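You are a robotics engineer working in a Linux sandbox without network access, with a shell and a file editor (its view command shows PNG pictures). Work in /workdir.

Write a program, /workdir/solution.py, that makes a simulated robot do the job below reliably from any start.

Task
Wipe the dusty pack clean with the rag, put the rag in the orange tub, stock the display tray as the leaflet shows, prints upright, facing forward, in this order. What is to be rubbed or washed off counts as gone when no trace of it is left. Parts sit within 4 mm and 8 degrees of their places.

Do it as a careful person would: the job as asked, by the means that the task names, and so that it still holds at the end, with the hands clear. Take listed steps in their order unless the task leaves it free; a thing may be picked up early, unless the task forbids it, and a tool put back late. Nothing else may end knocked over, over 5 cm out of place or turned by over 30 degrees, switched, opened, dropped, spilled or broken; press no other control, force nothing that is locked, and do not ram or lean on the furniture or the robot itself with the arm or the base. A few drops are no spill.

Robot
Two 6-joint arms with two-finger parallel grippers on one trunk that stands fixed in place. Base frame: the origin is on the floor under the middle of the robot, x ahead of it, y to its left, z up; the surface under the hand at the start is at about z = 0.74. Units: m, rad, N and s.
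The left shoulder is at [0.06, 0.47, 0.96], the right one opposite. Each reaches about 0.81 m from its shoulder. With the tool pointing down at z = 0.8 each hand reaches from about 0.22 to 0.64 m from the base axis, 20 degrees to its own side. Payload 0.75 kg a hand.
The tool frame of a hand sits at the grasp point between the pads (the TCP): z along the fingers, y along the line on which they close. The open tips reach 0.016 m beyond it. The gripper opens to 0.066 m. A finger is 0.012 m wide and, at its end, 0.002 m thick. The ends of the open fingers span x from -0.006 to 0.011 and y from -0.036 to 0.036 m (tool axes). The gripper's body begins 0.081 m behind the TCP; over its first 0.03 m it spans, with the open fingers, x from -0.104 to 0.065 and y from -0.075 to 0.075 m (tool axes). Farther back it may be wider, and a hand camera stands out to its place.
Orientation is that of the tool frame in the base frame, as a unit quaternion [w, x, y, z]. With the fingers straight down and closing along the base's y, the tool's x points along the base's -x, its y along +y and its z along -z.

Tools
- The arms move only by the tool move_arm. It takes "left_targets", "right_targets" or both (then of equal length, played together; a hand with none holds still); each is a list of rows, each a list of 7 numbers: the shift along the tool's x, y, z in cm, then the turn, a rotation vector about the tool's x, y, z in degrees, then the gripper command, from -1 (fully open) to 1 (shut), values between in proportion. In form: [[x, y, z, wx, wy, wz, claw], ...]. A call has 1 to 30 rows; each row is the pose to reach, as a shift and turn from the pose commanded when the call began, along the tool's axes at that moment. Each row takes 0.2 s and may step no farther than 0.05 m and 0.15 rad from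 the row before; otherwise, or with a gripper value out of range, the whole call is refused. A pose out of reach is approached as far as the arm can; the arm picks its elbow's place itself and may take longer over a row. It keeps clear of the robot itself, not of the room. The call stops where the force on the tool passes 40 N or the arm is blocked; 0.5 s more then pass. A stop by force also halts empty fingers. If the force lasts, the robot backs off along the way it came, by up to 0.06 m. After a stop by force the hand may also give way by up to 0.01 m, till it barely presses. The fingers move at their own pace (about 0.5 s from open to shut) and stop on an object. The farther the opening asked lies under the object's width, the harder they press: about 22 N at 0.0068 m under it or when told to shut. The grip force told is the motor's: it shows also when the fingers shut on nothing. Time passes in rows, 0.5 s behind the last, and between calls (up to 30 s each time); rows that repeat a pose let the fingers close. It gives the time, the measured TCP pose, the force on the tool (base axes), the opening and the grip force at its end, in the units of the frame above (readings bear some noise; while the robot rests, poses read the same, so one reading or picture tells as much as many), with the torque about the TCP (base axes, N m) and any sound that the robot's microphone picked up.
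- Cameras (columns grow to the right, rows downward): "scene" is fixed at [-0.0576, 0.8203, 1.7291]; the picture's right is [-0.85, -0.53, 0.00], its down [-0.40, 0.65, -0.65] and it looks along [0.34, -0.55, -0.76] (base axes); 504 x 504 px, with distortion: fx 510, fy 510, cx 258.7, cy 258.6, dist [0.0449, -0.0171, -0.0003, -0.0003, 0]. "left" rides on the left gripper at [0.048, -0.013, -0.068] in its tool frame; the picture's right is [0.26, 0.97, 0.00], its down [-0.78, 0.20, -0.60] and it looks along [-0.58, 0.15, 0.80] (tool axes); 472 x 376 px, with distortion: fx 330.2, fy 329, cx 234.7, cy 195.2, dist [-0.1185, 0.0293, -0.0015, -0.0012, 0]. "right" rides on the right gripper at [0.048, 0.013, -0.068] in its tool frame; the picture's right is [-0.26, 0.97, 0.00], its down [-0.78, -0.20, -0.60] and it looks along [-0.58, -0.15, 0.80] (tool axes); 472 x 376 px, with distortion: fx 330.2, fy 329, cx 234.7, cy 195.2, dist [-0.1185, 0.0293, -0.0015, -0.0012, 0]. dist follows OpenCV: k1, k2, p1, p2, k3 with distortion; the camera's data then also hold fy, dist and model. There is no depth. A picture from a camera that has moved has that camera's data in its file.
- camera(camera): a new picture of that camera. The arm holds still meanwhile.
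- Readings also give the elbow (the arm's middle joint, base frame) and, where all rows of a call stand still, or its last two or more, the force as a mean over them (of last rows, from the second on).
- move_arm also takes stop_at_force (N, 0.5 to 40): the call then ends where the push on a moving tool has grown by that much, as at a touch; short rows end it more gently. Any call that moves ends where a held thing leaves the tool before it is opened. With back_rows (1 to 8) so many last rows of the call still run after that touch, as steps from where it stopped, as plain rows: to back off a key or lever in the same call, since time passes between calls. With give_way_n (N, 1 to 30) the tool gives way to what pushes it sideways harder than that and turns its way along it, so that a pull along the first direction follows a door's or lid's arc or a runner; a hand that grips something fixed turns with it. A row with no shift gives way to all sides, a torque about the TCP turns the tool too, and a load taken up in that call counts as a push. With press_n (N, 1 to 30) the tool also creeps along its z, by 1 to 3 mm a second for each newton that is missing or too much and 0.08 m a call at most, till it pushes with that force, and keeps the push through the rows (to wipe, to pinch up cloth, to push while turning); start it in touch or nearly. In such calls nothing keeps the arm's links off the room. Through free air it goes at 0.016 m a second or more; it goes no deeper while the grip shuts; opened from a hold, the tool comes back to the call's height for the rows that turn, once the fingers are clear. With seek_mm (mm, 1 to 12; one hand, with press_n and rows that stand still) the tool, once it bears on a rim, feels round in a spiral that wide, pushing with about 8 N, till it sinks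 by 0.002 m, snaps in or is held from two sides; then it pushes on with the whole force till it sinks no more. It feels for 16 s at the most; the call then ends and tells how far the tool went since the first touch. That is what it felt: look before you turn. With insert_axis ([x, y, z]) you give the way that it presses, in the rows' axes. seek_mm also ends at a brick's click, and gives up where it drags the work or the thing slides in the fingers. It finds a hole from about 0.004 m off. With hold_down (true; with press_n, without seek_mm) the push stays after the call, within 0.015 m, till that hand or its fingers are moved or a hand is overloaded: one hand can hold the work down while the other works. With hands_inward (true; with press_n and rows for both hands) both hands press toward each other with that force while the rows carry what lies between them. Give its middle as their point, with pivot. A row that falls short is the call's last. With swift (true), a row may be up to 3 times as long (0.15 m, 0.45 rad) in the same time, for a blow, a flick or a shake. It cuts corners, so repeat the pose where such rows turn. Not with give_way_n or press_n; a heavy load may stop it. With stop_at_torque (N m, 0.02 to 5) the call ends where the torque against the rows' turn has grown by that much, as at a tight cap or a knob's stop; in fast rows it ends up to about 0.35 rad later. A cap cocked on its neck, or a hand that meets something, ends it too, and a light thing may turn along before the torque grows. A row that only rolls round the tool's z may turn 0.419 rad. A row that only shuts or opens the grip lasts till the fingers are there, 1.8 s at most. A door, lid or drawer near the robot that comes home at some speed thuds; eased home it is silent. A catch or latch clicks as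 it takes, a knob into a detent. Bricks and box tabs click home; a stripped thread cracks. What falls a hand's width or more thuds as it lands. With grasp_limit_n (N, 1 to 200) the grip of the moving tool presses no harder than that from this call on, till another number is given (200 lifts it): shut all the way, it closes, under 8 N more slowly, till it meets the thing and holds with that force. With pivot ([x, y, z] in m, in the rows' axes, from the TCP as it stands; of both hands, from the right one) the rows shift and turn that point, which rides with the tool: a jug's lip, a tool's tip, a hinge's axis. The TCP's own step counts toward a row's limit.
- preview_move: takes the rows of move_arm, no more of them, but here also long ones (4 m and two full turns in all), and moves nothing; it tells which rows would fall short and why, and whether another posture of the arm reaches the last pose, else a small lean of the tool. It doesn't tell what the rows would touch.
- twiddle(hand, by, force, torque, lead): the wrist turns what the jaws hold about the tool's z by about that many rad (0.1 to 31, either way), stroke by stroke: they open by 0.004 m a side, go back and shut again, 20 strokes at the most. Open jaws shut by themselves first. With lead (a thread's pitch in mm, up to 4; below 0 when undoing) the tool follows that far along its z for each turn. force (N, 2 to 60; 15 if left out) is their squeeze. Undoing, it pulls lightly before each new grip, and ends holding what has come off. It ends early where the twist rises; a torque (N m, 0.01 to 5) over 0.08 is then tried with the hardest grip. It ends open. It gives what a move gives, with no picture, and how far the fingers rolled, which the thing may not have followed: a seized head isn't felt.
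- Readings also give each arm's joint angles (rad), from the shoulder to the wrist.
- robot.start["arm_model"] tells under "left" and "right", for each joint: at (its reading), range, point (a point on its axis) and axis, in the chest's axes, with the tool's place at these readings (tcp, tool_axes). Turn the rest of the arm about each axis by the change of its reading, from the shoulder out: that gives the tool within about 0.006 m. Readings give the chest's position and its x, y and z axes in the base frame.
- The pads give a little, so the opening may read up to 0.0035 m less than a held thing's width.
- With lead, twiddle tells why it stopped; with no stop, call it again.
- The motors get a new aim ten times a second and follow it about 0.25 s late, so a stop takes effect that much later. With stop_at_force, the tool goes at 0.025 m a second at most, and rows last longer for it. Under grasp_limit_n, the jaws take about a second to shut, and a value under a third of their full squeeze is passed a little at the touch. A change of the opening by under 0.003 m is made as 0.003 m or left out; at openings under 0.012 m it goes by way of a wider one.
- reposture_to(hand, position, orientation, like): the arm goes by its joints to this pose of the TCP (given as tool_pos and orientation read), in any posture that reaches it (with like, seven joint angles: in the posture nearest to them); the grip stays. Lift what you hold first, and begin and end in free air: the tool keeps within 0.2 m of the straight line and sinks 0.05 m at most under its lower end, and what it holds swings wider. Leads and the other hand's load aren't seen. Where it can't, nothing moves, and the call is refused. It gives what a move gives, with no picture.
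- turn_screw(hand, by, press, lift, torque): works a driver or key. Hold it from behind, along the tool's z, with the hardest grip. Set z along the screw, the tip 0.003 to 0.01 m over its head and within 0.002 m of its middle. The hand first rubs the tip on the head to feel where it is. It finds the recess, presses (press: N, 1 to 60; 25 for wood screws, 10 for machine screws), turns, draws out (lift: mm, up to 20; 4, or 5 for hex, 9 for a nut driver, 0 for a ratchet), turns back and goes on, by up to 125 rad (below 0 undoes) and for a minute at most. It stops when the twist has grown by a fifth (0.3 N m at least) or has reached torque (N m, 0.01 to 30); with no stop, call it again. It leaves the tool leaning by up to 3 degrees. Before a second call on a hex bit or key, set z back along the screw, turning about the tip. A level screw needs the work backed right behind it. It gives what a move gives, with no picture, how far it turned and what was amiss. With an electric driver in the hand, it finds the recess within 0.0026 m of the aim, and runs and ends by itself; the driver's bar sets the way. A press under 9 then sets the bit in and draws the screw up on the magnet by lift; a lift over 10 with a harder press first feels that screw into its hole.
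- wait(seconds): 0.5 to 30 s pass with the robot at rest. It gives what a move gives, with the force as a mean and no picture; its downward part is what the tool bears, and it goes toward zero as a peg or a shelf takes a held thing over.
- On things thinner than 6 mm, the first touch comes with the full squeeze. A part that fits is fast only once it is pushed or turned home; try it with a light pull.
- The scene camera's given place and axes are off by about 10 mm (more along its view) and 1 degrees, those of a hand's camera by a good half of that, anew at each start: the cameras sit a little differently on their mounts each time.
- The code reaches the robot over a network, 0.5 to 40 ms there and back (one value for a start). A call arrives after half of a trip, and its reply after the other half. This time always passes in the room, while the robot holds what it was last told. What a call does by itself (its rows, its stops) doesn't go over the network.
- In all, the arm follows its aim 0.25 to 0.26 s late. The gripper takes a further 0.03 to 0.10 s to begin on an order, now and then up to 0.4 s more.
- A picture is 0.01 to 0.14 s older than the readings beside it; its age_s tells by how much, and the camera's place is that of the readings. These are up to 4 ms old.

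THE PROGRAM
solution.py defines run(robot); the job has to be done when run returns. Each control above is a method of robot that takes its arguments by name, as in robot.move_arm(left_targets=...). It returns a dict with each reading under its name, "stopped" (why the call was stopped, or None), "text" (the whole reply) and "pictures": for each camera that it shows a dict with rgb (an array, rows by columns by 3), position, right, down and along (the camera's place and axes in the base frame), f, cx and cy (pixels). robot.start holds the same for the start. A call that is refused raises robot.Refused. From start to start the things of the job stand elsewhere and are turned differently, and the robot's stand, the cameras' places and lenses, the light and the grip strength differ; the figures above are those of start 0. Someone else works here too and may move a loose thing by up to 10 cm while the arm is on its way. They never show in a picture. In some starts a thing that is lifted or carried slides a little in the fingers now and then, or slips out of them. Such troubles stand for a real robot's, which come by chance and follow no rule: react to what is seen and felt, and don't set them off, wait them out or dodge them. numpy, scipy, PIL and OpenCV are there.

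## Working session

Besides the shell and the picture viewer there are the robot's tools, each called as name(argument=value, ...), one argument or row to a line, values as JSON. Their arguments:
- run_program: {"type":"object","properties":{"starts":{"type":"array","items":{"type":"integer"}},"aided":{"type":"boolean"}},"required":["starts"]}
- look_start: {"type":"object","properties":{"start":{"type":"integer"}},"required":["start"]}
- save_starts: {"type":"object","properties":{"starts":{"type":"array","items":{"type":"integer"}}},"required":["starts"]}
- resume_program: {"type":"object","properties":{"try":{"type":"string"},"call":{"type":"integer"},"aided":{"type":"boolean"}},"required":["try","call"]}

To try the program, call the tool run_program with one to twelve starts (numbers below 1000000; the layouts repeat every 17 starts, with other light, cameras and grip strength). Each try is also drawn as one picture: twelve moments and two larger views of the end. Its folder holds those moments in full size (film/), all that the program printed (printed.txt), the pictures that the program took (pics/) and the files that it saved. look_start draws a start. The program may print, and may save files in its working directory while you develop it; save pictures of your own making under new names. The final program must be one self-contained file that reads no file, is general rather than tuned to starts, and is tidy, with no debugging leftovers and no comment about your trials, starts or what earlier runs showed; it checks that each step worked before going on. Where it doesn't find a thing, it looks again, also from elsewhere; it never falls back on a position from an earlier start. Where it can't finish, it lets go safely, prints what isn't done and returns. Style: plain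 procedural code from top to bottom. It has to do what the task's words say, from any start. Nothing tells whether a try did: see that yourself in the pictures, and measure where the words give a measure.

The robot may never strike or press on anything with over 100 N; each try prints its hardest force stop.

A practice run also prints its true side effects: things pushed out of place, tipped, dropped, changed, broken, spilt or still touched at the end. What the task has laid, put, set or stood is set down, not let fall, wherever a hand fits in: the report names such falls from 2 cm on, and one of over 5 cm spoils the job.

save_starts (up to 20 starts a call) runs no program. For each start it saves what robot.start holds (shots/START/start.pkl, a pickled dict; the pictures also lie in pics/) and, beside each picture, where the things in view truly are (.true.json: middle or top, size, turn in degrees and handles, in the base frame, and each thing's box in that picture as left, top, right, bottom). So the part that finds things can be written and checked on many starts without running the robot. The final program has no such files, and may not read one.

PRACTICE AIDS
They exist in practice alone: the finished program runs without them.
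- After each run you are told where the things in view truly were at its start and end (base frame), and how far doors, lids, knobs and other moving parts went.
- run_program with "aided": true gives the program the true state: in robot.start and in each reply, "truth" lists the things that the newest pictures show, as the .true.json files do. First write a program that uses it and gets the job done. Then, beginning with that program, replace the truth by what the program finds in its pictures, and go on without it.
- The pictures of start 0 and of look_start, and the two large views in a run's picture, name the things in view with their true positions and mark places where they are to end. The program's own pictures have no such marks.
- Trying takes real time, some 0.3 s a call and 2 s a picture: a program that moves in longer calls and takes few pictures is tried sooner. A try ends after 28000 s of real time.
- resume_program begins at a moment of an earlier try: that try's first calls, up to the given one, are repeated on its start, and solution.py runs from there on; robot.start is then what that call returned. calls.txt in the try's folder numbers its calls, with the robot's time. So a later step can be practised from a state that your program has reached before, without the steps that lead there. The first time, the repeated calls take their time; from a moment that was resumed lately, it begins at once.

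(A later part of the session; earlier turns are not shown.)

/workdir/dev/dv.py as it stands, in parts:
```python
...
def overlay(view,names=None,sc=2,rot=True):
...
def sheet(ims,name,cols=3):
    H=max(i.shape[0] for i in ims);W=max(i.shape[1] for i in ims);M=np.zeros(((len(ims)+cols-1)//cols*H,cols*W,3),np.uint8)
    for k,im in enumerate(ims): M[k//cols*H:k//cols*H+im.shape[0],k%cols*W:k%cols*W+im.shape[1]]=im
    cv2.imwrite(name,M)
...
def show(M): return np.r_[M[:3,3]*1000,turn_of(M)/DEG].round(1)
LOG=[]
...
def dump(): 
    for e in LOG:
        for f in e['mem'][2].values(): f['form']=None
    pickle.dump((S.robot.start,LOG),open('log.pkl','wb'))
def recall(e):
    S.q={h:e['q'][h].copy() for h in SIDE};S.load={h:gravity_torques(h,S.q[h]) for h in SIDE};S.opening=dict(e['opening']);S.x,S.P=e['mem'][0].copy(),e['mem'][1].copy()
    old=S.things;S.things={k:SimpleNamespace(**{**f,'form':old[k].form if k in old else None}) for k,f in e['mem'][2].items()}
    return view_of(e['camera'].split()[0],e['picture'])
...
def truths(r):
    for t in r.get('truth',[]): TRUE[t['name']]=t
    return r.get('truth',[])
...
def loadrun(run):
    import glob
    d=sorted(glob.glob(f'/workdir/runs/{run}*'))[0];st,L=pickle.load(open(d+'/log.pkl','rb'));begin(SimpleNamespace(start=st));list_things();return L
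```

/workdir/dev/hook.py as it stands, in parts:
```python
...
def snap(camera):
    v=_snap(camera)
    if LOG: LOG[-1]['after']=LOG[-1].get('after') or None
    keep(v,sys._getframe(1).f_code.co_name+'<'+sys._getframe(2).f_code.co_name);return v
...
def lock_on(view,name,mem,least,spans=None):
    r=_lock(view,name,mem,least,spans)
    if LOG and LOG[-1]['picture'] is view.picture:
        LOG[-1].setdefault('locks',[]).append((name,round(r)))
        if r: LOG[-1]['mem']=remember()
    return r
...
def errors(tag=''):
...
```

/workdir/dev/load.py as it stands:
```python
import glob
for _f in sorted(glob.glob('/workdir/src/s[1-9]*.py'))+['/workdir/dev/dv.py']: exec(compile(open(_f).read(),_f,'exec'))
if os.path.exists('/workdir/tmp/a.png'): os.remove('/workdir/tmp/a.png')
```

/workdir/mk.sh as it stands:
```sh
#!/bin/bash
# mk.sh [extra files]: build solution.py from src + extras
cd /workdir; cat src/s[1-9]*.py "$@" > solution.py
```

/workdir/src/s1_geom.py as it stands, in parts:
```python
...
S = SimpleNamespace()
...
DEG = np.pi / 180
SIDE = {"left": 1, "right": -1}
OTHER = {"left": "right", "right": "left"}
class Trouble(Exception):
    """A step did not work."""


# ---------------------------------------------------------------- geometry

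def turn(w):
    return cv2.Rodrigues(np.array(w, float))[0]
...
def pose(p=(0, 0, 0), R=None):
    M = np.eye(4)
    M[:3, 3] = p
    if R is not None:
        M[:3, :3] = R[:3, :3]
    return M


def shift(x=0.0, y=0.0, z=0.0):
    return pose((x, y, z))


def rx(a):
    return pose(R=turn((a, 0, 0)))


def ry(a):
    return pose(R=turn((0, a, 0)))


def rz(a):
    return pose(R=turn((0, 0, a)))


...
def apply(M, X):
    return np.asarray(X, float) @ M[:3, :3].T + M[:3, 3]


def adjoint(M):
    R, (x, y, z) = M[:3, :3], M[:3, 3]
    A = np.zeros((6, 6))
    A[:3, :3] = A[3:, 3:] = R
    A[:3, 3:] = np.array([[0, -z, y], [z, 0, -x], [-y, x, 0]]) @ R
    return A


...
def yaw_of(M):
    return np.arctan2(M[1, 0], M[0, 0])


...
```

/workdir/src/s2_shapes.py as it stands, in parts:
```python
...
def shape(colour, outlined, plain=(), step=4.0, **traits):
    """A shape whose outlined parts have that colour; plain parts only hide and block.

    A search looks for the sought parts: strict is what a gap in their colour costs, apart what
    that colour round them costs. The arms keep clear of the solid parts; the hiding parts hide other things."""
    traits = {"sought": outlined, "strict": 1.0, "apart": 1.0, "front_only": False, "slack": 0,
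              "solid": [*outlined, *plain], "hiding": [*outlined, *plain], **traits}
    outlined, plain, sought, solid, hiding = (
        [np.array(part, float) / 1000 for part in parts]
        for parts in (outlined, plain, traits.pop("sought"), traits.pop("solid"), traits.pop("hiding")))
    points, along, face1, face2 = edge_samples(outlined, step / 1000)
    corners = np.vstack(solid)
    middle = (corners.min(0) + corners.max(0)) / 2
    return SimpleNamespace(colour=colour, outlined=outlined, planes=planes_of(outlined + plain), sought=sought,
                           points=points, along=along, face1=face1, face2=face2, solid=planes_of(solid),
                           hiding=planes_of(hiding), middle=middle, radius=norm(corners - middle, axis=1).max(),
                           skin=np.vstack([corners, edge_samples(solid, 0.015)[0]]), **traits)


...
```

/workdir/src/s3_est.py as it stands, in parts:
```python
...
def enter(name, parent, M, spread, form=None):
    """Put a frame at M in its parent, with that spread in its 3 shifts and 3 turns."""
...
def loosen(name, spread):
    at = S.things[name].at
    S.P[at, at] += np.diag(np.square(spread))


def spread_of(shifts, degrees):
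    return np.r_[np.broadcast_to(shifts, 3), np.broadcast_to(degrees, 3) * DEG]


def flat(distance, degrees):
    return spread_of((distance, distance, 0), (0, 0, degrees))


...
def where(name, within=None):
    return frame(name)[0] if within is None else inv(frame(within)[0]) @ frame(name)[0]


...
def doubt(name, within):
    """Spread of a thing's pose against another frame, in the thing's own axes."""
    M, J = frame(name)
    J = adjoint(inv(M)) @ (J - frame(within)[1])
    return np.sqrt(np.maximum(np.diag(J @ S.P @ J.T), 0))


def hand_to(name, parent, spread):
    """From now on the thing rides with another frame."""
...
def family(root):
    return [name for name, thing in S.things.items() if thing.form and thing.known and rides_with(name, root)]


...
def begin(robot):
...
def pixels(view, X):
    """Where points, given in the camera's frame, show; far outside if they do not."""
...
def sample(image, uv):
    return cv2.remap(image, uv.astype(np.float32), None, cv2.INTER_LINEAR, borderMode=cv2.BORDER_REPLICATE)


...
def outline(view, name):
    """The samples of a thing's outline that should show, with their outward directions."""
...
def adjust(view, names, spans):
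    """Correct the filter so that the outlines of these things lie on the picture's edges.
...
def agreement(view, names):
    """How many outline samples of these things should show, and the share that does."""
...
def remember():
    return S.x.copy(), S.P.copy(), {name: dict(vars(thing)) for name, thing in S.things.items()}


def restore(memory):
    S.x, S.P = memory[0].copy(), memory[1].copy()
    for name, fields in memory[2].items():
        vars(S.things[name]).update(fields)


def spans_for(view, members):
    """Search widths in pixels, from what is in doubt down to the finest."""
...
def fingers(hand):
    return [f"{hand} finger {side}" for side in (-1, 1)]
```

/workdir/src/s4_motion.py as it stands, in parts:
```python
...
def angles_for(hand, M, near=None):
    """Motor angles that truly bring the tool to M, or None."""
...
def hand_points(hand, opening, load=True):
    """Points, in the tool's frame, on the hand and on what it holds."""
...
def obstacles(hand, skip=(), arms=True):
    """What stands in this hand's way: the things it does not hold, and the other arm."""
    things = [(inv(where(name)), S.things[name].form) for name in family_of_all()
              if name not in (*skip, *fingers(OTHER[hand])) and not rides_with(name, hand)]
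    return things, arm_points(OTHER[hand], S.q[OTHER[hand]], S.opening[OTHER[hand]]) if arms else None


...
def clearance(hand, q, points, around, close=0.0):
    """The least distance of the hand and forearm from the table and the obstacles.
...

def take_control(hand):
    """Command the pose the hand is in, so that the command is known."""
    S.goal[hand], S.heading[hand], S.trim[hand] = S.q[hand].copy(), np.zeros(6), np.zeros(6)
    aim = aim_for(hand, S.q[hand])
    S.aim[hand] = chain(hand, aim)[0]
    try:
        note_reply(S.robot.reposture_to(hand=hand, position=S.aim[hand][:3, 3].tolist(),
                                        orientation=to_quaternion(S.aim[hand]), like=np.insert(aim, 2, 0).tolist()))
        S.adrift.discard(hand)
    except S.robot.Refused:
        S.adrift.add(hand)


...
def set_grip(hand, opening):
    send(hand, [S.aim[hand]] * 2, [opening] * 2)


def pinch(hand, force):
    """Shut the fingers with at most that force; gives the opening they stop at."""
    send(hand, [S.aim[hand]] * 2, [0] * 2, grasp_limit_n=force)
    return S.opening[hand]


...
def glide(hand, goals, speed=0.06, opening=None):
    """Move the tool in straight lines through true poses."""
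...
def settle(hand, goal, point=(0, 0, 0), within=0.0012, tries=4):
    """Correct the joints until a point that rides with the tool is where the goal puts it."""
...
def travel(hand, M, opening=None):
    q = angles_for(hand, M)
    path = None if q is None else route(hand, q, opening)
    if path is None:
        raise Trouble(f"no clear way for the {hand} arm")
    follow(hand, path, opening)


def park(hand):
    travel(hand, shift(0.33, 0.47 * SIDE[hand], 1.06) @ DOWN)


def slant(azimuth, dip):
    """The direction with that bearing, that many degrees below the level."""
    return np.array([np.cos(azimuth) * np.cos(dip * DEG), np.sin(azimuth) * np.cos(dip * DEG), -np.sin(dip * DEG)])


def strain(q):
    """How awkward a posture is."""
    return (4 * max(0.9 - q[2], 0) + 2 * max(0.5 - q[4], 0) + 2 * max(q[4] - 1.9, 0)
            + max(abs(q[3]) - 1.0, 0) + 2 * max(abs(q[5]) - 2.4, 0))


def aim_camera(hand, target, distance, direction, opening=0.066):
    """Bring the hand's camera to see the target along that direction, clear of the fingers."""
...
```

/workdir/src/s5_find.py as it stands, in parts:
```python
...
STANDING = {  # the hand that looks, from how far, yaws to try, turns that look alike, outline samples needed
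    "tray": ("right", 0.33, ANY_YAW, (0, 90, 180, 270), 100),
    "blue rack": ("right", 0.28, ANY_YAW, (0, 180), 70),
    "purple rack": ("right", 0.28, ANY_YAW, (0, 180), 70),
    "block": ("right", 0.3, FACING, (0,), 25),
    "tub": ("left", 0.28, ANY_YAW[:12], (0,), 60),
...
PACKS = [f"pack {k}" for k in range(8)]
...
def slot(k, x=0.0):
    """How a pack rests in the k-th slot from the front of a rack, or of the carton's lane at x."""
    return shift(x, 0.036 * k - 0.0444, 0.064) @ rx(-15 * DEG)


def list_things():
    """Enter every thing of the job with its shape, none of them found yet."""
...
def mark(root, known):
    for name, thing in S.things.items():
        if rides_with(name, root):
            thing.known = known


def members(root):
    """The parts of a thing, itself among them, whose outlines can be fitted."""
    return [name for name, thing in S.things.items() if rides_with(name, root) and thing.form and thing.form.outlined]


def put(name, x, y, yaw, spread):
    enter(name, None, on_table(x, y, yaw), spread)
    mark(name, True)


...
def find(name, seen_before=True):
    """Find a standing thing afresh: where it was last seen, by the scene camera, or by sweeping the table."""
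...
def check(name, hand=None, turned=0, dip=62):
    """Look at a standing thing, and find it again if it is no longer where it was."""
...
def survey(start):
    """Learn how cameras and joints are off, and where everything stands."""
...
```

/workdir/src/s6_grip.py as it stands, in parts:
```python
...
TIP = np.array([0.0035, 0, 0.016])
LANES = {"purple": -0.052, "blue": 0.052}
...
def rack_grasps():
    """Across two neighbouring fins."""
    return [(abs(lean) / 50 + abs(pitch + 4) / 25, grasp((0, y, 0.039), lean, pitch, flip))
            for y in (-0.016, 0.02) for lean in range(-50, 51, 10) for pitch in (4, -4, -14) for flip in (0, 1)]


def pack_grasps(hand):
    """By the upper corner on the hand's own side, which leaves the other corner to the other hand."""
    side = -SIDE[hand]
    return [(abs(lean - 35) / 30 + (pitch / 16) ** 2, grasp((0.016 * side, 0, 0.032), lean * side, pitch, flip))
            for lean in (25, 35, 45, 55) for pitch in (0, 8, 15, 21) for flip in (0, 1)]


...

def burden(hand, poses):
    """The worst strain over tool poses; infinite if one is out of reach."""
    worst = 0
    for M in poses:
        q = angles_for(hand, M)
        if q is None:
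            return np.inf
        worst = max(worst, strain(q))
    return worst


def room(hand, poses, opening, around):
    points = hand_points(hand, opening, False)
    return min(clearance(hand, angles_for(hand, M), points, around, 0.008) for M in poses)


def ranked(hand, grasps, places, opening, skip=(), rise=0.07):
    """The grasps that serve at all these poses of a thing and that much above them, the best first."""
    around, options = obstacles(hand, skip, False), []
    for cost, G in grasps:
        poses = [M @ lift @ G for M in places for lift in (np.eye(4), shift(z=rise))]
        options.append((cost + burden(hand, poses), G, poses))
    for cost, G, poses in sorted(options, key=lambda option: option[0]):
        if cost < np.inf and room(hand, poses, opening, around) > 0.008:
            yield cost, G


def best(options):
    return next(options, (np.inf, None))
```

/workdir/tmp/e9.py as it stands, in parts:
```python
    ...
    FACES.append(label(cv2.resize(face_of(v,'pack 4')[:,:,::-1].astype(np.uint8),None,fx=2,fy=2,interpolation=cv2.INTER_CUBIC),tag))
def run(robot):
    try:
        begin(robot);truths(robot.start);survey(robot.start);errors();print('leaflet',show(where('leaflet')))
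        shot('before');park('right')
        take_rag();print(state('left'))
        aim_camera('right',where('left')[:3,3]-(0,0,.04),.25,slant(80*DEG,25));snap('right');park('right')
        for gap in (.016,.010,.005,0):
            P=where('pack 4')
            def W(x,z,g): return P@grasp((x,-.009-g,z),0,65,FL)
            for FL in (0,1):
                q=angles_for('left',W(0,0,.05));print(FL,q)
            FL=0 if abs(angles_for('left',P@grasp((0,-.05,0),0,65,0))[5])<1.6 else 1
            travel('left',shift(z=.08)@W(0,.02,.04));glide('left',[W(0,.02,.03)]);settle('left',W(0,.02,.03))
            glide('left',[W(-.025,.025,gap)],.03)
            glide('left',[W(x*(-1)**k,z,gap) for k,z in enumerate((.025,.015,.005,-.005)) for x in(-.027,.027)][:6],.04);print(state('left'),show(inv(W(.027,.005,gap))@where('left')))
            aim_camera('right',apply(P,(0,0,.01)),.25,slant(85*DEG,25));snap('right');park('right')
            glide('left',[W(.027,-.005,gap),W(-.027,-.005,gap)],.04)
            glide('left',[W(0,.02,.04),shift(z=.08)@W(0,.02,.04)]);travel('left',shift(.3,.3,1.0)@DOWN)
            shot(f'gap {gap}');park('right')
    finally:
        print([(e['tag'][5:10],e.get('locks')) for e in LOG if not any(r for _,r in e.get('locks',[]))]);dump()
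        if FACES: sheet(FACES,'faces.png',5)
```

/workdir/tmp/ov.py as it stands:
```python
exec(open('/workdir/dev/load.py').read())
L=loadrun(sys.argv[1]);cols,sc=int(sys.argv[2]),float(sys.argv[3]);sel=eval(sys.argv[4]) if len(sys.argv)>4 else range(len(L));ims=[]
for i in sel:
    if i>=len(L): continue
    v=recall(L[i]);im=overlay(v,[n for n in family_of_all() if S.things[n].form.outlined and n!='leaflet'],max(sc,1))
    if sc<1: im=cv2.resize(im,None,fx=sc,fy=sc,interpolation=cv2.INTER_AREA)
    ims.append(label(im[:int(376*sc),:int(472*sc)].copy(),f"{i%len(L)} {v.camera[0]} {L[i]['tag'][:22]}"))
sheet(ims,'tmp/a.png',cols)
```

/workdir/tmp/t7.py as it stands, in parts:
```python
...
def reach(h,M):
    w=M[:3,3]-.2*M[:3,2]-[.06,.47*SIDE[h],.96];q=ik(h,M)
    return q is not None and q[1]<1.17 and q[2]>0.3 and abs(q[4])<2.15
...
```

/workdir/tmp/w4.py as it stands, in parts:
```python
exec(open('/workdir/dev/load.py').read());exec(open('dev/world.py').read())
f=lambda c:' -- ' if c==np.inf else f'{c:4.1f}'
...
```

```bash
cd /workdir && head -5 runs/014_start1/calls.txt; tail -2 runs/014_start1/calls.txt; ls runs/014_start1; python - <<'E'
import re
p='src/s6_grip.py';s=open(p).read()
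s=s[:s.index('def burden')]
s=s.replace("for pitch in (0, 8, 15, 21) for flip","for pitch in (0, 8, 15) for flip")
s+='''def burden(hand, poses):
    """The worst strain over tool poses; infinite if one is out of reach."""
    worst = 0
    for M in poses:
        q = angles_for(hand, M)
        if q is None:
            return np.inf
        worst = max(worst, strain(q))
    return worst


def room(hand, poses, opening, around):
    points = hand_points(hand, opening, False)
    return min(clearance(hand, angles_for(hand, M), points, around, 0.008) for M in poses)


def ranked(hand, grasps, places, opening, skip=()):
    """The grasps that serve at all these poses of a thing, the best first."""
    around = obstacles(hand, skip, False)
    options = [(cost + burden(hand, [M @ G for M in places]), G) for cost, G in grasps]
    for cost, G in sorted(options, key=lambda option: option[0]):
        if cost < np.inf and room(hand, [M @ G for M in places], opening, around) > 0.008:
            yield G


def choose(hand, name, grasps, places, opening, skip=()):
    for G in ranked(hand, grasps, places, opening, [name, *skip]):
        return G
    raise Trouble(f"the {hand} hand has no way to hold the {name}")


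# ---------------------------------------------------------------- taking, watching and letting go

def root_of(name):
    parent = S.things[name].parent
    return name if parent is None else root_of(parent)


def confirm(view, name):
    """Fit a standing thing; where the view shows that it has been moved, find it and break off."""
    loosen(name, flat(0.0005, 0.3))
    least = STANDING[name][4] / 2
    if not lock_on(view, name, members(name), least) and agreement(view, members(name))[0] >= least:
        raise Moved(name)


def refit(view, name, pivot, least=30):
    """Fit a thing that may have slid or turned about a point, in the plane of the pads."""
    if lock_on(view, name, [name], least):
        return True
    points, _, out = outline(view, name)
    if len(points) < least:
        return False
    colour, to_camera, scores = view.colours[S.things[name].form.colour], where(name, view.camera), []
    slides = np.array([(x, 0, z) for x in np.arange(-7, 8) for z in np.arange(-9, 6)]) * 0.002
    for angle in np.arange(-40, 41, 2) * DEG:
        D = pose(pivot) @ ry(angle) @ pose(-pivot)
        inner, outer = (sample(colour, pixels(view, apply(to_camera @ D, points + out * side + slides[:, None])))
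                        for side in (-0.0015, 0.0015))
        score = (inner - outer).mean(1)
        scores.append((score.max(), angle, D @ pose(slides[score.argmax()])))
    memory = remember()
    for _, _, D in sorted(scores, key=lambda entry: -entry[0])[:4]:
        thing = S.things[name]
        enter(name, thing.parent, where(name, thing.parent) @ D, spread_of((0.004, 0.003, 0.004), (5, 4, 5)))
        if lock_on(view, name, [name], least, [10, 10, 7, 7, 5, 5, 3, 3, 3]):
            return True
        restore(memory)
    return False


def pinch_point(name, hand):
    return apply(where(hand, name), TIP)


def unsettle(name, hand, distance, degrees):
    """A held thing may have shifted and turned about the fingertips."""
    A, at = adjoint(pose(pinch_point(name, hand))), S.things[name].at
    S.P[at, at] += A @ np.diag(spread_of(distance, degrees) ** 2) @ A.T


def face(hand, M, point, first=0):
    """Turn the hand's camera to a point in the frame M, from its front and the hand's own side.

    Goes from one standpoint to the next as long as it is asked to."""
    standpoints = [(35, 32, 0.25), (50, 32, 0.25), (20, 32, 0.25), (35, 45, 0.25), (60, 25, 0.25),
                   (50, 45, 0.29), (5, 40, 0.25), (-20, 40, 0.25), (-45, 35, 0.27)]
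    for aside, dip, distance in standpoints[first:]:
        if aim_camera(hand, apply(M, point), distance, slant(yaw_of(M) + (90 - SIDE[hand] * aside) * DEG, dip)):
            yield snap(hand)


def inspect(name, hand, point=(0, 0, 0)):
    """Measure with the other hand's camera how a thing sits in the fingers."""
    for tries, view in enumerate(face(OTHER[hand], where(name), point)):
        if refit(view, name, pinch_point(name, hand)):
            return view
        if tries == 2:
            break
    raise Trouble(f"the {name} is not seen in the {hand} hand")


def close_on(hand, name, G, force, entry):
    """Go down round a thing, true from the height where the fingers pass its top, and grip it."""
    glide(hand, [where(name) @ shift(z=entry) @ G])
    settle(hand, where(name) @ shift(z=entry) @ G, TIP, 0.0015, 2)
    glide(hand, [where(name) @ G], 0.04)
    settle(hand, where(name) @ G, TIP, 0.0015, 1)
    return pinch(hand, force)


def tool_for(name, hand, M):
    """The tool pose that brings the held thing to M."""
    return M @ where(hand, name)


def bring(name, hand, M, point, speed=0.05, within=0.0008, tries=3):
    """Move a held thing straight to M, and true up one of its points."""
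    glide(hand, [tool_for(name, hand, M)], speed)
    return settle(hand, tool_for(name, hand, M), apply(where(name, hand), point), within, tries)


def let_go(name, hand, parent, opening, rise):
    set_grip(hand, opening)
    hand_to(name, parent, spread_of(0.001, 1.5))
    glide(hand, [where(name) @ shift(z=rise) @ where(hand, name)])
'''
open(p,'w').write(s)
p='src/s1_geom.py';s=open(p).read()
s=s.replace('''    """A step did not work."""
''','''    """A step did not work."""


class Moved(Trouble):
    """A thing is no longer where it was seen."""
''');open(p,'w').write(s)
open('src/s8_stock.py','w').write('''

# ---------------------------------------------------------------- racks

def lane(colour):
    return where("tray") @ shift(LANES[colour], 0, 0.002)


def set_rack(colour):
    name, up = colour + " rack", shift(z=0.075)
    if S.things[name].parent != "right":
        check(name)
        G = choose("right", name, rack_grasps(), [where(name), where(name) @ up, lane(colour), lane(colour) @ up], 0.064)
        travel("right", where(name) @ up @ G, 0.064)
        confirm(snap("right"), name)
        width = close_on("right", name, G, 18, 0.022)
        note("rack gripped", width)
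        hand_to(name, "right", np.zeros(6))
        unsettle(name, "right", 0.001, 3)
        glide("right", [up @ where("right")])
    note("rack in hand", refit(snap("right"), name, pinch_point(name, "right")), show(where("right", name) @ inv(G)))
    travel("right", tool_for(name, "right", lane(colour) @ up))
    next(face("left", lane(colour), (0, 0, 0.07)))
    for height in (0.06, 0.02):
        unsettle(name, "right", 0.0005, 1)
        for camera in SIDE:
            view = snap(camera)
            refit(view, name, pinch_point(name, "right"))
            confirm(view, "tray")
        note("rack over lane", show(inv(lane(colour)) @ where(name)))
        bring(name, "right", lane(colour) @ shift(z=height), (0, 0, 0))
    glide("right", [tool_for(name, "right", lane(colour) @ shift(z=-0.003))], 0.03)
    note("rack down", show(inv(lane(colour)) @ where(name)))
    let_go(name, "right", "tray", 0.064, 0.08)
    for camera in SIDE:
        confirm(snap(camera), "tray")
    note("rack set", show(inv(lane(colour)) @ where(name)))


# ---------------------------------------------------------------- packs

CLEAR_OF_FINS = shift(z=0.06)
CLEAR_OF_PACKS = shift(z=0.068) @ rx(20 * DEG) @ shift(z=0.062)
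MEETINGS = [shift(x, y, 0.975) @ rz(-np.pi / 2) @ rx(tilt * DEG) for x, y, tilt in ((0.36, 0, 10), (0.4, 0, 20), (0.33, 0, 0))]
PACK_FORCE, PACK_GAP = 7, 0.026


def pack_way(M):
    return [M, M @ CLEAR_OF_FINS, M @ CLEAR_OF_PACKS]


def pick_pack(name):
    home = where(name)
    G = choose("left", name, pack_grasps("left"), pack_way(home) + MEETINGS[:1], PACK_GAP, PACKS)
    travel("left", home @ shift(z=0.05) @ G, PACK_GAP)
    view = next(face("right", home, (0, 0, 0.09)))
    confirm(view, "carton")
    width = close_on("left", name, G, PACK_FORCE, 0.036)
    note("pack gripped", width, show(G))
    home = where(name)
    hand_to(name, "left", np.zeros(6))
    unsettle(name, "left", 0.001, (3, 2, 3))
    glide("left", [tool_for(name, "left", M) for M in pack_way(home)[1:]], 0.05)
    note("pack lifted", refit(snap("right"), name, pinch_point(name, "left")), show(where("left", name) @ inv(G)))


def hand_over(name, seat):
    park("right")
    travel("left", tool_for(name, "left", MEETINGS[0]))
    unsettle(name, "left", 0.0005, 1)
    inspect(name, "left")
    note("pack shown", show(where("left", name)))
    back = shift(z=-0.05)
    for G in ranked("right", pack_grasps("right"), [where(name), *pack_way(seat)], 0.04, PACKS):
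        if burden("right", [where(name) @ G @ back]) < np.inf and room(
                "right", [where(name) @ G], 0.04, obstacles("right", [name])) > 0.008:
            break
    else:
        raise Trouble("the hands have no way to meet")
    travel("right", where(name) @ G @ back, 0.04)
    glide("right", [where(name) @ G], 0.04)
    settle("right", where(name) @ G, TIP, 0.001, 3)
    width = pinch("right", PACK_FORCE)
    note("taken over", width, show(G))
    set_grip("left", 0.04)
    hand_to(name, "right", np.zeros(6))
    unsettle(name, "right", 0.001, 3)
    glide("left", [where("left") @ shift(z=-0.06)])
    park("left")


def insert_pack(name, rack, k):
    travel("right", tool_for(name, "right", where(rack) @ slot(k) @ CLEAR_OF_PACKS))
    confirm(inspect(name, "right", (0, 0, -0.05)), "tray")
    confirm(snap("right"), "tray")
    note("over slot", show(where("right", name)))
    glide("right", [tool_for(name, "right", where(rack) @ slot(k) @ CLEAR_OF_FINS)])
    for _ in range(2):
        bring(name, "right", where(rack) @ slot(k) @ shift(z=0.04), (0, 0, -0.06))
        unsettle(name, "right", 0.0005, 1)
        view = snap("left")
        refit(view, name, pinch_point(name, "right"))
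        confirm(view, "tray")
        miss = apply(inv(where(rack) @ slot(k)) @ where(name), (0, 0, -0.06))
        note("at entry", miss * 1000)
        if abs(miss[0]) < 0.0015:
            break
    glide("right", [tool_for(name, "right", where(rack) @ slot(k))], 0.03)
    unsettle(name, "right", 0.0005, 1)
    refit(snap("left"), name, pinch_point(name, "right"))
    note("pack down", show(inv(where(rack) @ slot(k)) @ where(name)))
    let_go(name, "right", rack, PACK_GAP, 0.06)
    confirm(snap("left"), "tray")
    note("pack set", show(inv(slot(k)) @ where(name, rack)))
''')
open('dev/hook.py','a').write('''
def note(tag,*a):
    print(f"[{S.reply['t']:.0f}s n{len(LOG)}] {tag}",*[np.round(v*1000,1) if isinstance(v,float) else v for v in a],f"| op {S.opening['left']*1000:.1f} {S.opening['right']*1000:.1f}")
class Counted:
    def __init__(s,r): s.r=r;s.n=0;s.start=r.start;s.Refused=r.Refused
    def __getattr__(s,k):
        f=getattr(s.r,k)
        def g(**kw): s.n+=1;return f(**kw)
        return g
def checkpoint(tag):
    d={k:v for k,v in vars(S).items() if k!='robot'};pickle.dump((d,S.robot.n,S.robot.start),open(f'/workdir/tmp/ck_{tag}.pkl','wb'));print('CHECKPOINT',tag,S.robot.n)
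def reload(tag,robot):
    d,n,st=pickle.load(open(f'/workdir/tmp/ck_{tag}.pkl','rb'));S.robot=Counted(robot);S.robot.n=n;S.robot.start=st
    begin(S.robot);list_things();forms={k:t.form for k,t in S.things.items()};vars(S).update(d)
    for k,t in S.things.items(): t.form=forms[k]
''')
open('tmp/f1.py','w').write('''
def run(robot):
    try:
        begin(Counted(robot));truths(robot.start);survey(robot.start);errors();checkpoint('s1')
        for c in LANES:
            set_rack(c);park('left')
        errors();checkpoint('r1')
    finally:
        print([(i,e['tag'][:10],e.get('locks')) for i,e in enumerate(LOG) if not all(r for _,r in e.get('locks',[])) and i>21]);dump()
''')
E
./mk.sh dev/dv.py dev/hook.py tmp/f1.py; python -c "import solution"
```

```text
1 1.2 s reposture_to
2 2.1 s reposture_to
3 5.8 s move_arm
4 9.8 s move_arm
5 9.8 s camera
113 280.2 s camera
114 286.0 s move_arm
calls.txt
faces.png
film
film.png
log.pkl
pics
printed.txt
solution.py
```

run_program(
  starts=[1],
  aided=true,
)

```text
start 1: the program crashed; ended at 106 s after 60 calls; force stops 0; side effects: ct rack sweet is still touched; picture: runs/015_start1/film.png
truly, at the start (base frame, m): rag middle [0.282, 0.112, 0.752], its own corners [[0.368, 0.166, 0.747], [0.309, 0.109, 0.743], [0.225, 0.022, 0.743], [0.238, 0.169, 0.743]], 50% lying open; dusty pack middle [0.472, 0.136, 0.804], turned -82.0 degrees; tub top [0.303, 0.267, 0.744], turned -93.0 degrees; display tray middle [0.422, -0.094, 0.767], turned -86.0 degrees; purple rack middle [0.423, -0.511, 0.767], turned 107.0 degrees; new sweet cracker pack middle [0.493, 0.24, 0.804], turned -82.0 degrees; new sweet cracker pack middle [0.528, 0.245, 0.804], turned -82.0 degrees; new sweet cracker pack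 middle [0.578, 0.151, 0.804], turned -82.0 degrees; purple price ticket middle [0.276, -0.261, 0.785], turned -90.0 degrees; blue rack middle [0.466, -0.318, 0.767], turned 86.0 degrees; new salted cracker pack middle [0.457, 0.235, 0.804], turned -82.0 degrees; new salted cracker pack middle [0.507, 0.141, 0.804], turned -82.0 degrees; new salted cracker pack middle [0.543, 0.146, 0.804], turned -82.0 degrees; new salted cracker pack middle [0.564, 0.25, 0.804], turned -82.0 degrees; blue price ticket middle [0.276, -0.341, 0.785], turned -90.0 degrees; red sign middle [0.279, -0.451, 0.83], turned -90.0 degrees
truly, at the end (base frame, m): rag middle [0.282, 0.112, 0.752], its own corners [[0.368, 0.166, 0.747], [0.309, 0.109, 0.743], [0.225, 0.022, 0.743], [0.238, 0.169, 0.743]], 50% lying open; dusty pack middle [0.472, 0.136, 0.804], turned -82.0 degrees; tub top [0.303, 0.267, 0.744], turned -93.0 degrees; display tray middle [0.422, -0.094, 0.767], turned -86.0 degrees; purple rack middle [0.417, -0.04, 0.843], turned -86.0 degrees; new sweet cracker pack middle [0.493, 0.24, 0.804], turned -82.0 degrees; new sweet cracker pack middle [0.528, 0.245, 0.804], turned -82.0 degrees; new sweet cracker pack middle [0.578, 0.151, 0.804], turned -82.0 degrees; purple price ticket middle [0.276, -0.261, 0.785], turned -90.0 degrees; blue rack middle [0.466, -0.318, 0.767], turned 86.0 degrees; new salted cracker pack middle [0.507, 0.141, 0.804], turned -82.0 degrees; new salted cracker pack middle [0.543, 0.146, 0.804], turned -82.0 degrees; new salted cracker pack middle [0.564, 0.25, 0.804], turned -82.0 degrees; blue price ticket middle [0.276, -0.341, 0.785], turned -90.0 degrees; red sign middle [0.279, -0.451, 0.83], turned -90.0 degrees; delivery insert middle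 [0.509, 0.192, 0.767], turned -82.0 degrees
 t=77 n=22 cpu=11 tray [10.  6.] 1 | blue rac [11.  4.] 1 | purple r [14.  3.] 1 | tub [7. 5.] 90 | sign [15.  1.] 1 | blue tic [13.  2.] 0 | purple t [12.  2.] -0 | packs [8, 8, 9, 10, 9, 10, 10, 11]
CHECKPOINT s1 46
[89s n24] rack gripped 50.4 | op 66.0 50.4
[91s n25] rack in hand True [-0.2 -0.4 -0.3 -0.4  0.1 -0.2] | op 66.0 50.4
[(22, 'look<check', [('purple rack', 201), ('tray', 0), ('blue rack', 56), ('block', 0), ('tub', 0), ('carton', 0)]), (26, 'set_rack<r', [('purple rack', 153), ('tray', 0)])]
Traceback (most recent call last):
  File "solution.py", line 1577, in run
    set_rack(c);park('left')
    ~~~~~~~~^^^
  File "solution.py", line 1373, in set_rack
    confirm(view, "tray")
    ~~~~~~~^^^^^^^^^^^^^^
  File "solution.py", line 1206, in confirm
    raise Moved(name)
<run_path>.Moved: tray
```

```bash
cd /workdir && python tmp/ov.py 015 2 1.3 "[22,23,24,26]"
```

```text
(no output)
```

View /workdir/tmp/a.png

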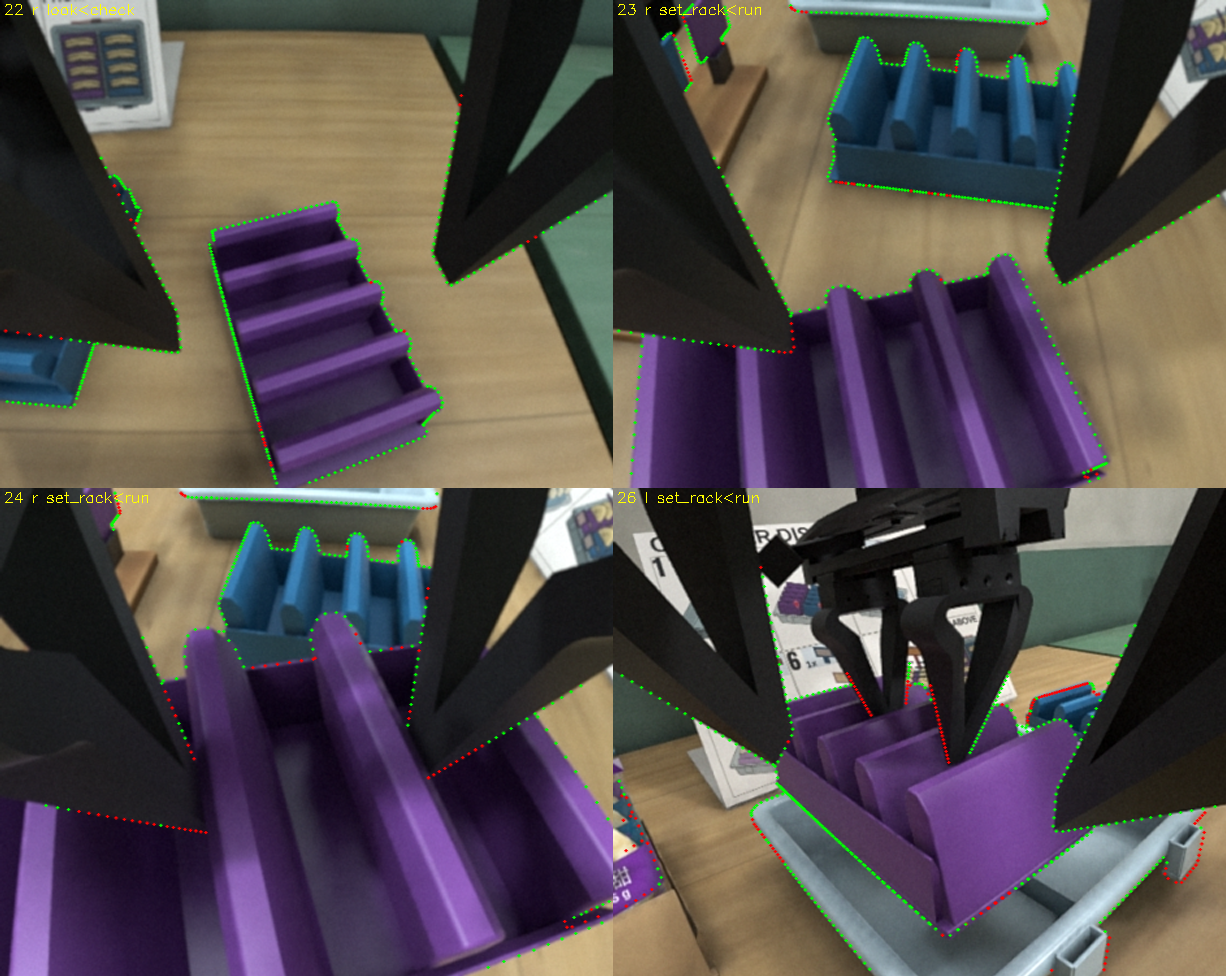

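```bash
cd /workdir && cat > tmp/x1.py <<'E'
exec(open('/workdir/dev/load.py').read())
L=loadrun('015');ims=[]
v=recall(L[26]);print(doubt('tray',v.camera)*1000,spans_for(v,['tray']))
loosen('tray',flat(.0005,.3))
print(adjust(v,['tray'],spans_for(v,['tray'])),agreement(v,['tray']))
ims.append(overlay(v,['tray','purple rack']+fingers('right'),2.5)[380:,200:])
v=recall(L[26]);print(adjust(v,['tray','purple rack'],[10,10,7,7,5,5,3,3,3]),agreement(v,['tray']))
sheet(ims,'tmp/a.png',1)
for i,e in enumerate(L):
    if any(n=='tray' and r for n,r in e.get('locks',[])):
        v=recall(e);print(i,v.camera[0],agreement(v,['tray']),end=' ')
E
python tmp/x1.py
```

```text
[0.61 0.76 0.55 2.32 2.13 2.64] [5, 5, 3, 3, 3]
3.7078574529013486 (101, np.float64(0.693069306930693))
5.481244225069867 (100, np.float64(0.72))
1 r (160, np.float64(0.83125)) 2 r (167, np.float64(0.9461077844311377)) 4 r (76, np.float64(0.8947368421052632)) 5 r (126, np.float64(0.9444444444444444)) 10 r (205, np.float64(0.9560975609756097)) 11 r (239, np.float64(0.9079497907949791)) 13 l (115, np.float64(0.8956521739130435)) 15 l (182, np.float64(0.9560439560439561)) 16 l (181, np.float64(0.8784530386740331)) 17 l (190, np.float64(0.9473684210526315)) 21 s (182, np.float64(0.7637362637362637)) 
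```

View /workdir/tmp/a.png

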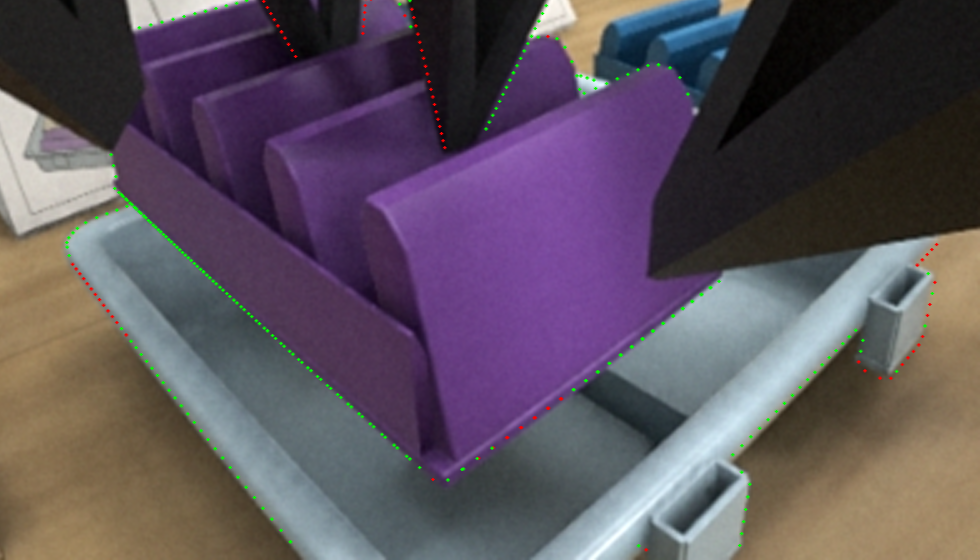

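```bash
cd /workdir && python - <<'E'
p='src/s2_shapes.py';s=open(p).read()
s=s.replace('"front_only": False, "slack": 0,','"front_only": False, "slack": 0.0005,');open(p,'w').write(s)
p='src/s6_grip.py';s=open(p).read()
s=s.replace('''    if not lock_on(view, name, members(name), least) and agreement(view, members(name))[0] >= least:
        raise Moved(name)
''','''    if lock_on(view, name, members(name), least):
        return True
    count, share = agreement(view, members(name))
    if count >= least and share < 0.35:
        raise Moved(name)
    return False
''');open(p,'w').write(s)
open('tmp/f1.py','w').write('''
def run(robot):
    try:
        reload('s1',robot)
        for c in LANES:
            set_rack(c);park('left')
        errors();checkpoint('r1')
        for name,k in (('pack 4',3),('pack 1',2)):
            if k==3: check('carton')
            park('right');pick_pack(name);hand_over(name,where('purple rack')@slot(k));insert_pack(name,'purple rack',k);park('left')
        errors()
    finally:
        print([(i,e['tag'][:10],[n for n,r in e['locks'] if not r]) for i,e in enumerate(LOG) if not all(r for _,r in e.get('locks',[]))]);dump()
''')
E
./mk.sh dev/dv.py dev/hook.py tmp/f1.py; python -c "import solution"
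```

```text
(no output)
```

resume_program(
  try="015_start1",
  call=46,
  aided=true,
)

```text
start 1: the program crashed; ended at 141 s after 42 calls; force stops 0; side effects: none; picture: runs/016_start1/film.png
truly, at the start (base frame, m): rag middle [0.282, 0.112, 0.752], its own corners [[0.368, 0.166, 0.747], [0.309, 0.109, 0.743], [0.225, 0.022, 0.743], [0.238, 0.169, 0.743]], 50% lying open; dusty pack middle [0.472, 0.136, 0.804], turned -82.0 degrees; tub top [0.303, 0.267, 0.744], turned -93.0 degrees; display tray middle [0.422, -0.094, 0.767], turned -86.0 degrees; purple rack middle [0.423, -0.511, 0.767], turned 107.0 degrees; new sweet cracker pack middle [0.493, 0.24, 0.804], turned -82.0 degrees; new sweet cracker pack middle [0.528, 0.245, 0.804], turned -82.0 degrees; new sweet cracker pack middle [0.578, 0.151, 0.804], turned -82.0 degrees; purple price ticket middle [0.276, -0.261, 0.785], turned -90.0 degrees; blue rack middle [0.466, -0.318, 0.767], turned 86.0 degrees; new salted cracker pack middle [0.457, 0.235, 0.804], turned -82.0 degrees; new salted cracker pack middle [0.507, 0.141, 0.804], turned -82.0 degrees; new salted cracker pack middle [0.543, 0.146, 0.804], turned -82.0 degrees; new salted cracker pack middle [0.564, 0.25, 0.804], turned -82.0 degrees; blue price ticket middle [0.276, -0.341, 0.785], turned -90.0 degrees; red sign middle [0.279, -0.451, 0.83], turned -90.0 degrees
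truly, at the end (base frame, m): rag middle [0.282, 0.112, 0.752], its own corners [[0.368, 0.166, 0.747], [0.309, 0.109, 0.743], [0.225, 0.022, 0.743], [0.238, 0.169, 0.743]], 50% lying open; dusty pack middle [0.472, 0.136, 0.804], turned -82.0 degrees; tub top [0.303, 0.267, 0.744], turned -93.0 degrees; display tray middle [0.423, -0.092, 0.767], turned -86.0 degrees; purple rack middle [0.418, -0.04, 0.77], turned -85.0 degrees; new sweet cracker pack middle [0.493, 0.24, 0.804], turned -82.0 degrees; new sweet cracker pack middle [0.528, 0.245, 0.804], turned -82.0 degrees; new sweet cracker pack middle [0.578, 0.151, 0.804], turned -82.0 degrees; purple price ticket middle [0.276, -0.261, 0.785], turned -90.0 degrees; blue rack middle [0.445, -0.334, 0.767], turned 80.0 degrees; new salted cracker pack middle [0.457, 0.235, 0.804], turned -82.0 degrees; new salted cracker pack middle [0.507, 0.141, 0.804], turned -82.0 degrees; new salted cracker pack middle [0.543, 0.146, 0.804], turned -82.0 degrees; new salted cracker pack middle [0.564, 0.25, 0.804], turned -82.0 degrees; blue price ticket middle [0.276, -0.341, 0.785], turned -90.0 degrees; red sign middle [0.279, -0.451, 0.83], turned -90.0 degrees
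[89s n2] rack gripped 50.4 | op 66.0 50.4
[91s n3] rack in hand True [ 0.3 -1.  -1.7 -0.7 -0.5 -0.2] | op 66.0 50.4
[106s n6] rack over lane [-1.1 -1.2 73.4 -0.9 -0.7 -0.3] | op 66.0 50.4
[109s n8] rack over lane [ 1.2  1.  61.   0.   0.7 -0.2] | op 66.0 50.4
[114s n8] rack down [-1.4 -0.3  2.  -0.   0.2  0.6] | op 66.0 50.4
[118s n10] rack set [-1.5 -0.8  1.4  0.  -0.   1. ] | op 66.0 64.3
[136s n12] rack gripped 50.4 | op 66.0 50.4
[138s n13] rack in hand True [-0.2 -0.7 -0.8  0.1 -0.4  0. ] | op 66.0 50.4
[(0, 'look<check', ['tray', 'block', 'tub', 'carton']), (10, 'look<check', ['block', 'tub', 'carton'])]
Traceback (most recent call last):
  File "solution.py", line 1581, in run
    set_rack(c);park('left')
    ~~~~~~~~^^^
  File "solution.py", line 1370, in set_rack
    travel("right", tool_for(name, "right", lane(colour) @ up))
    ~~~~~~^^^^^^^^^^^^^^^^^^^^^^^^^^^^^^^^^^^^^^^^^^^^^^^^^^^^^
  File "solution.py", line 905, in travel
    follow(hand, path, opening)
    ~~~~~~^^^^^^^^^^^^^^^^^^^^^
  File "solution.py", line 818, in follow
    send(hand, aims, None if opening is None else [opening] * len(aims))
    ~~~~^^^^^^^^^^^^^^^^^^^^^^^^^^^^^^^^^^^^^^^^^^^^^^^^^^^^^^^^^^^^^^^^
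  File "solution.py", line 804, in send
    raise Trouble(f"the {hand} arm stopped: {reply['stopped'] or 'out of reach'}")
<run_path>.Trouble: the right arm stopped: stopped in row 4 (right hand): the held thing left the tool; the commanded pose is now the measured one
```

```bash
cd /workdir && python tmp/ov.py 016 2 1.2 "[6,7,8,9]"; tail -3 runs/016_start1/calls.txt
```

```text
86 138.4 s camera
87 139.9 s move_arm
88 140.6 s reposture_to
```

View /workdir/tmp/a.png

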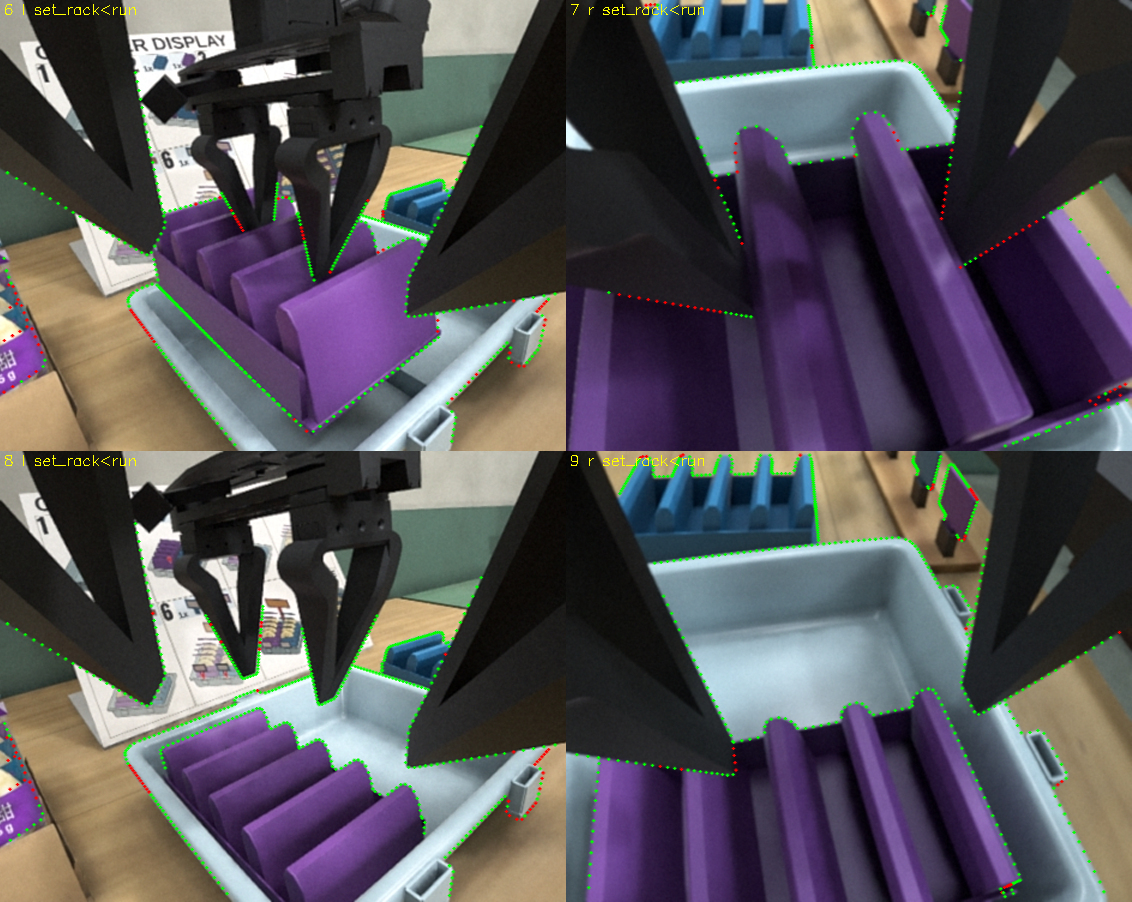

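```bash
cd /workdir && python - <<'E'
p='src/s1_geom.py';s=open(p).read()
s=s.replace('''    """A thing is no longer where it was seen."""
''','''    """A thing is no longer where it was seen."""


class Dropped(Trouble):
    """What a hand held has left it."""
''');open(p,'w').write(s)
p='src/s4_motion.py';s=open(p).read()
s=s.replace('''            take_control(hand)
            raise Trouble(f"the {hand} arm stopped''','''            take_control(hand)
            if "left the tool" in reply["text"]:
                raise Dropped(hand)
            raise Trouble(f"the {hand} arm stopped''');open(p,'w').write(s)
p='src/s8_stock.py';s=open(p).read()
s=s.replace("shift(LANES[colour], 0, 0.002)","shift(LANES[colour], 0, 0.003)").replace(''', show(where("right", name) @ inv(G)))
    travel''',''')
    travel''');open(p,'w').write(s)
open('src/s9_run.py','w').write('''

# ---------------------------------------------------------------- the job

def held(hand):
    return [name for name in family(hand) if name not in fingers(hand)]


def recover(trouble):
    if isinstance(trouble, Moved):
        find(trouble.args[0])
    if isinstance(trouble, Dropped):
        hand = trouble.args[0]
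        for name in held(hand):
            M = where(name)
            put(name, *M[:2, 3], yaw_of(M), flat(0.05, 30))
            mark(name, False)
            set_grip(hand, 0.066)
            if name not in STANDING:
                raise RuntimeError(name)
            find(name)


def attempt(step, *arguments):
    for _ in range(5):
        try:
            return step(*arguments)
        except Trouble as trouble:
            print(f"{step.__name__}: {type(trouble).__name__} {trouble}")
            recover(trouble)
    raise RuntimeError(step.__name__)
''')
open('tmp/f1.py','w').write('''
def run(robot):
    try:
        reload('s1',robot)
        for c in LANES:
            attempt(set_rack,c);park('left')
        errors();checkpoint('r1')
        for name,k in (('pack 4',3),('pack 1',2)):
            if k==3: check('carton')
            park('right');pick_pack(name);hand_over(name,where('purple rack')@slot(k));insert_pack(name,'purple rack',k);park('left')
        errors()
    finally:
        print([(i,e['tag'][:10],[n for n,r in e['locks'] if not r]) for i,e in enumerate(LOG) if not all(r for _,r in e.get('locks',[])) and 'look' not in e['tag']]);dump()
''')
E
./mk.sh dev/dv.py dev/hook.py tmp/f1.py; python -c "import solution"
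```

```text
(no output)
```

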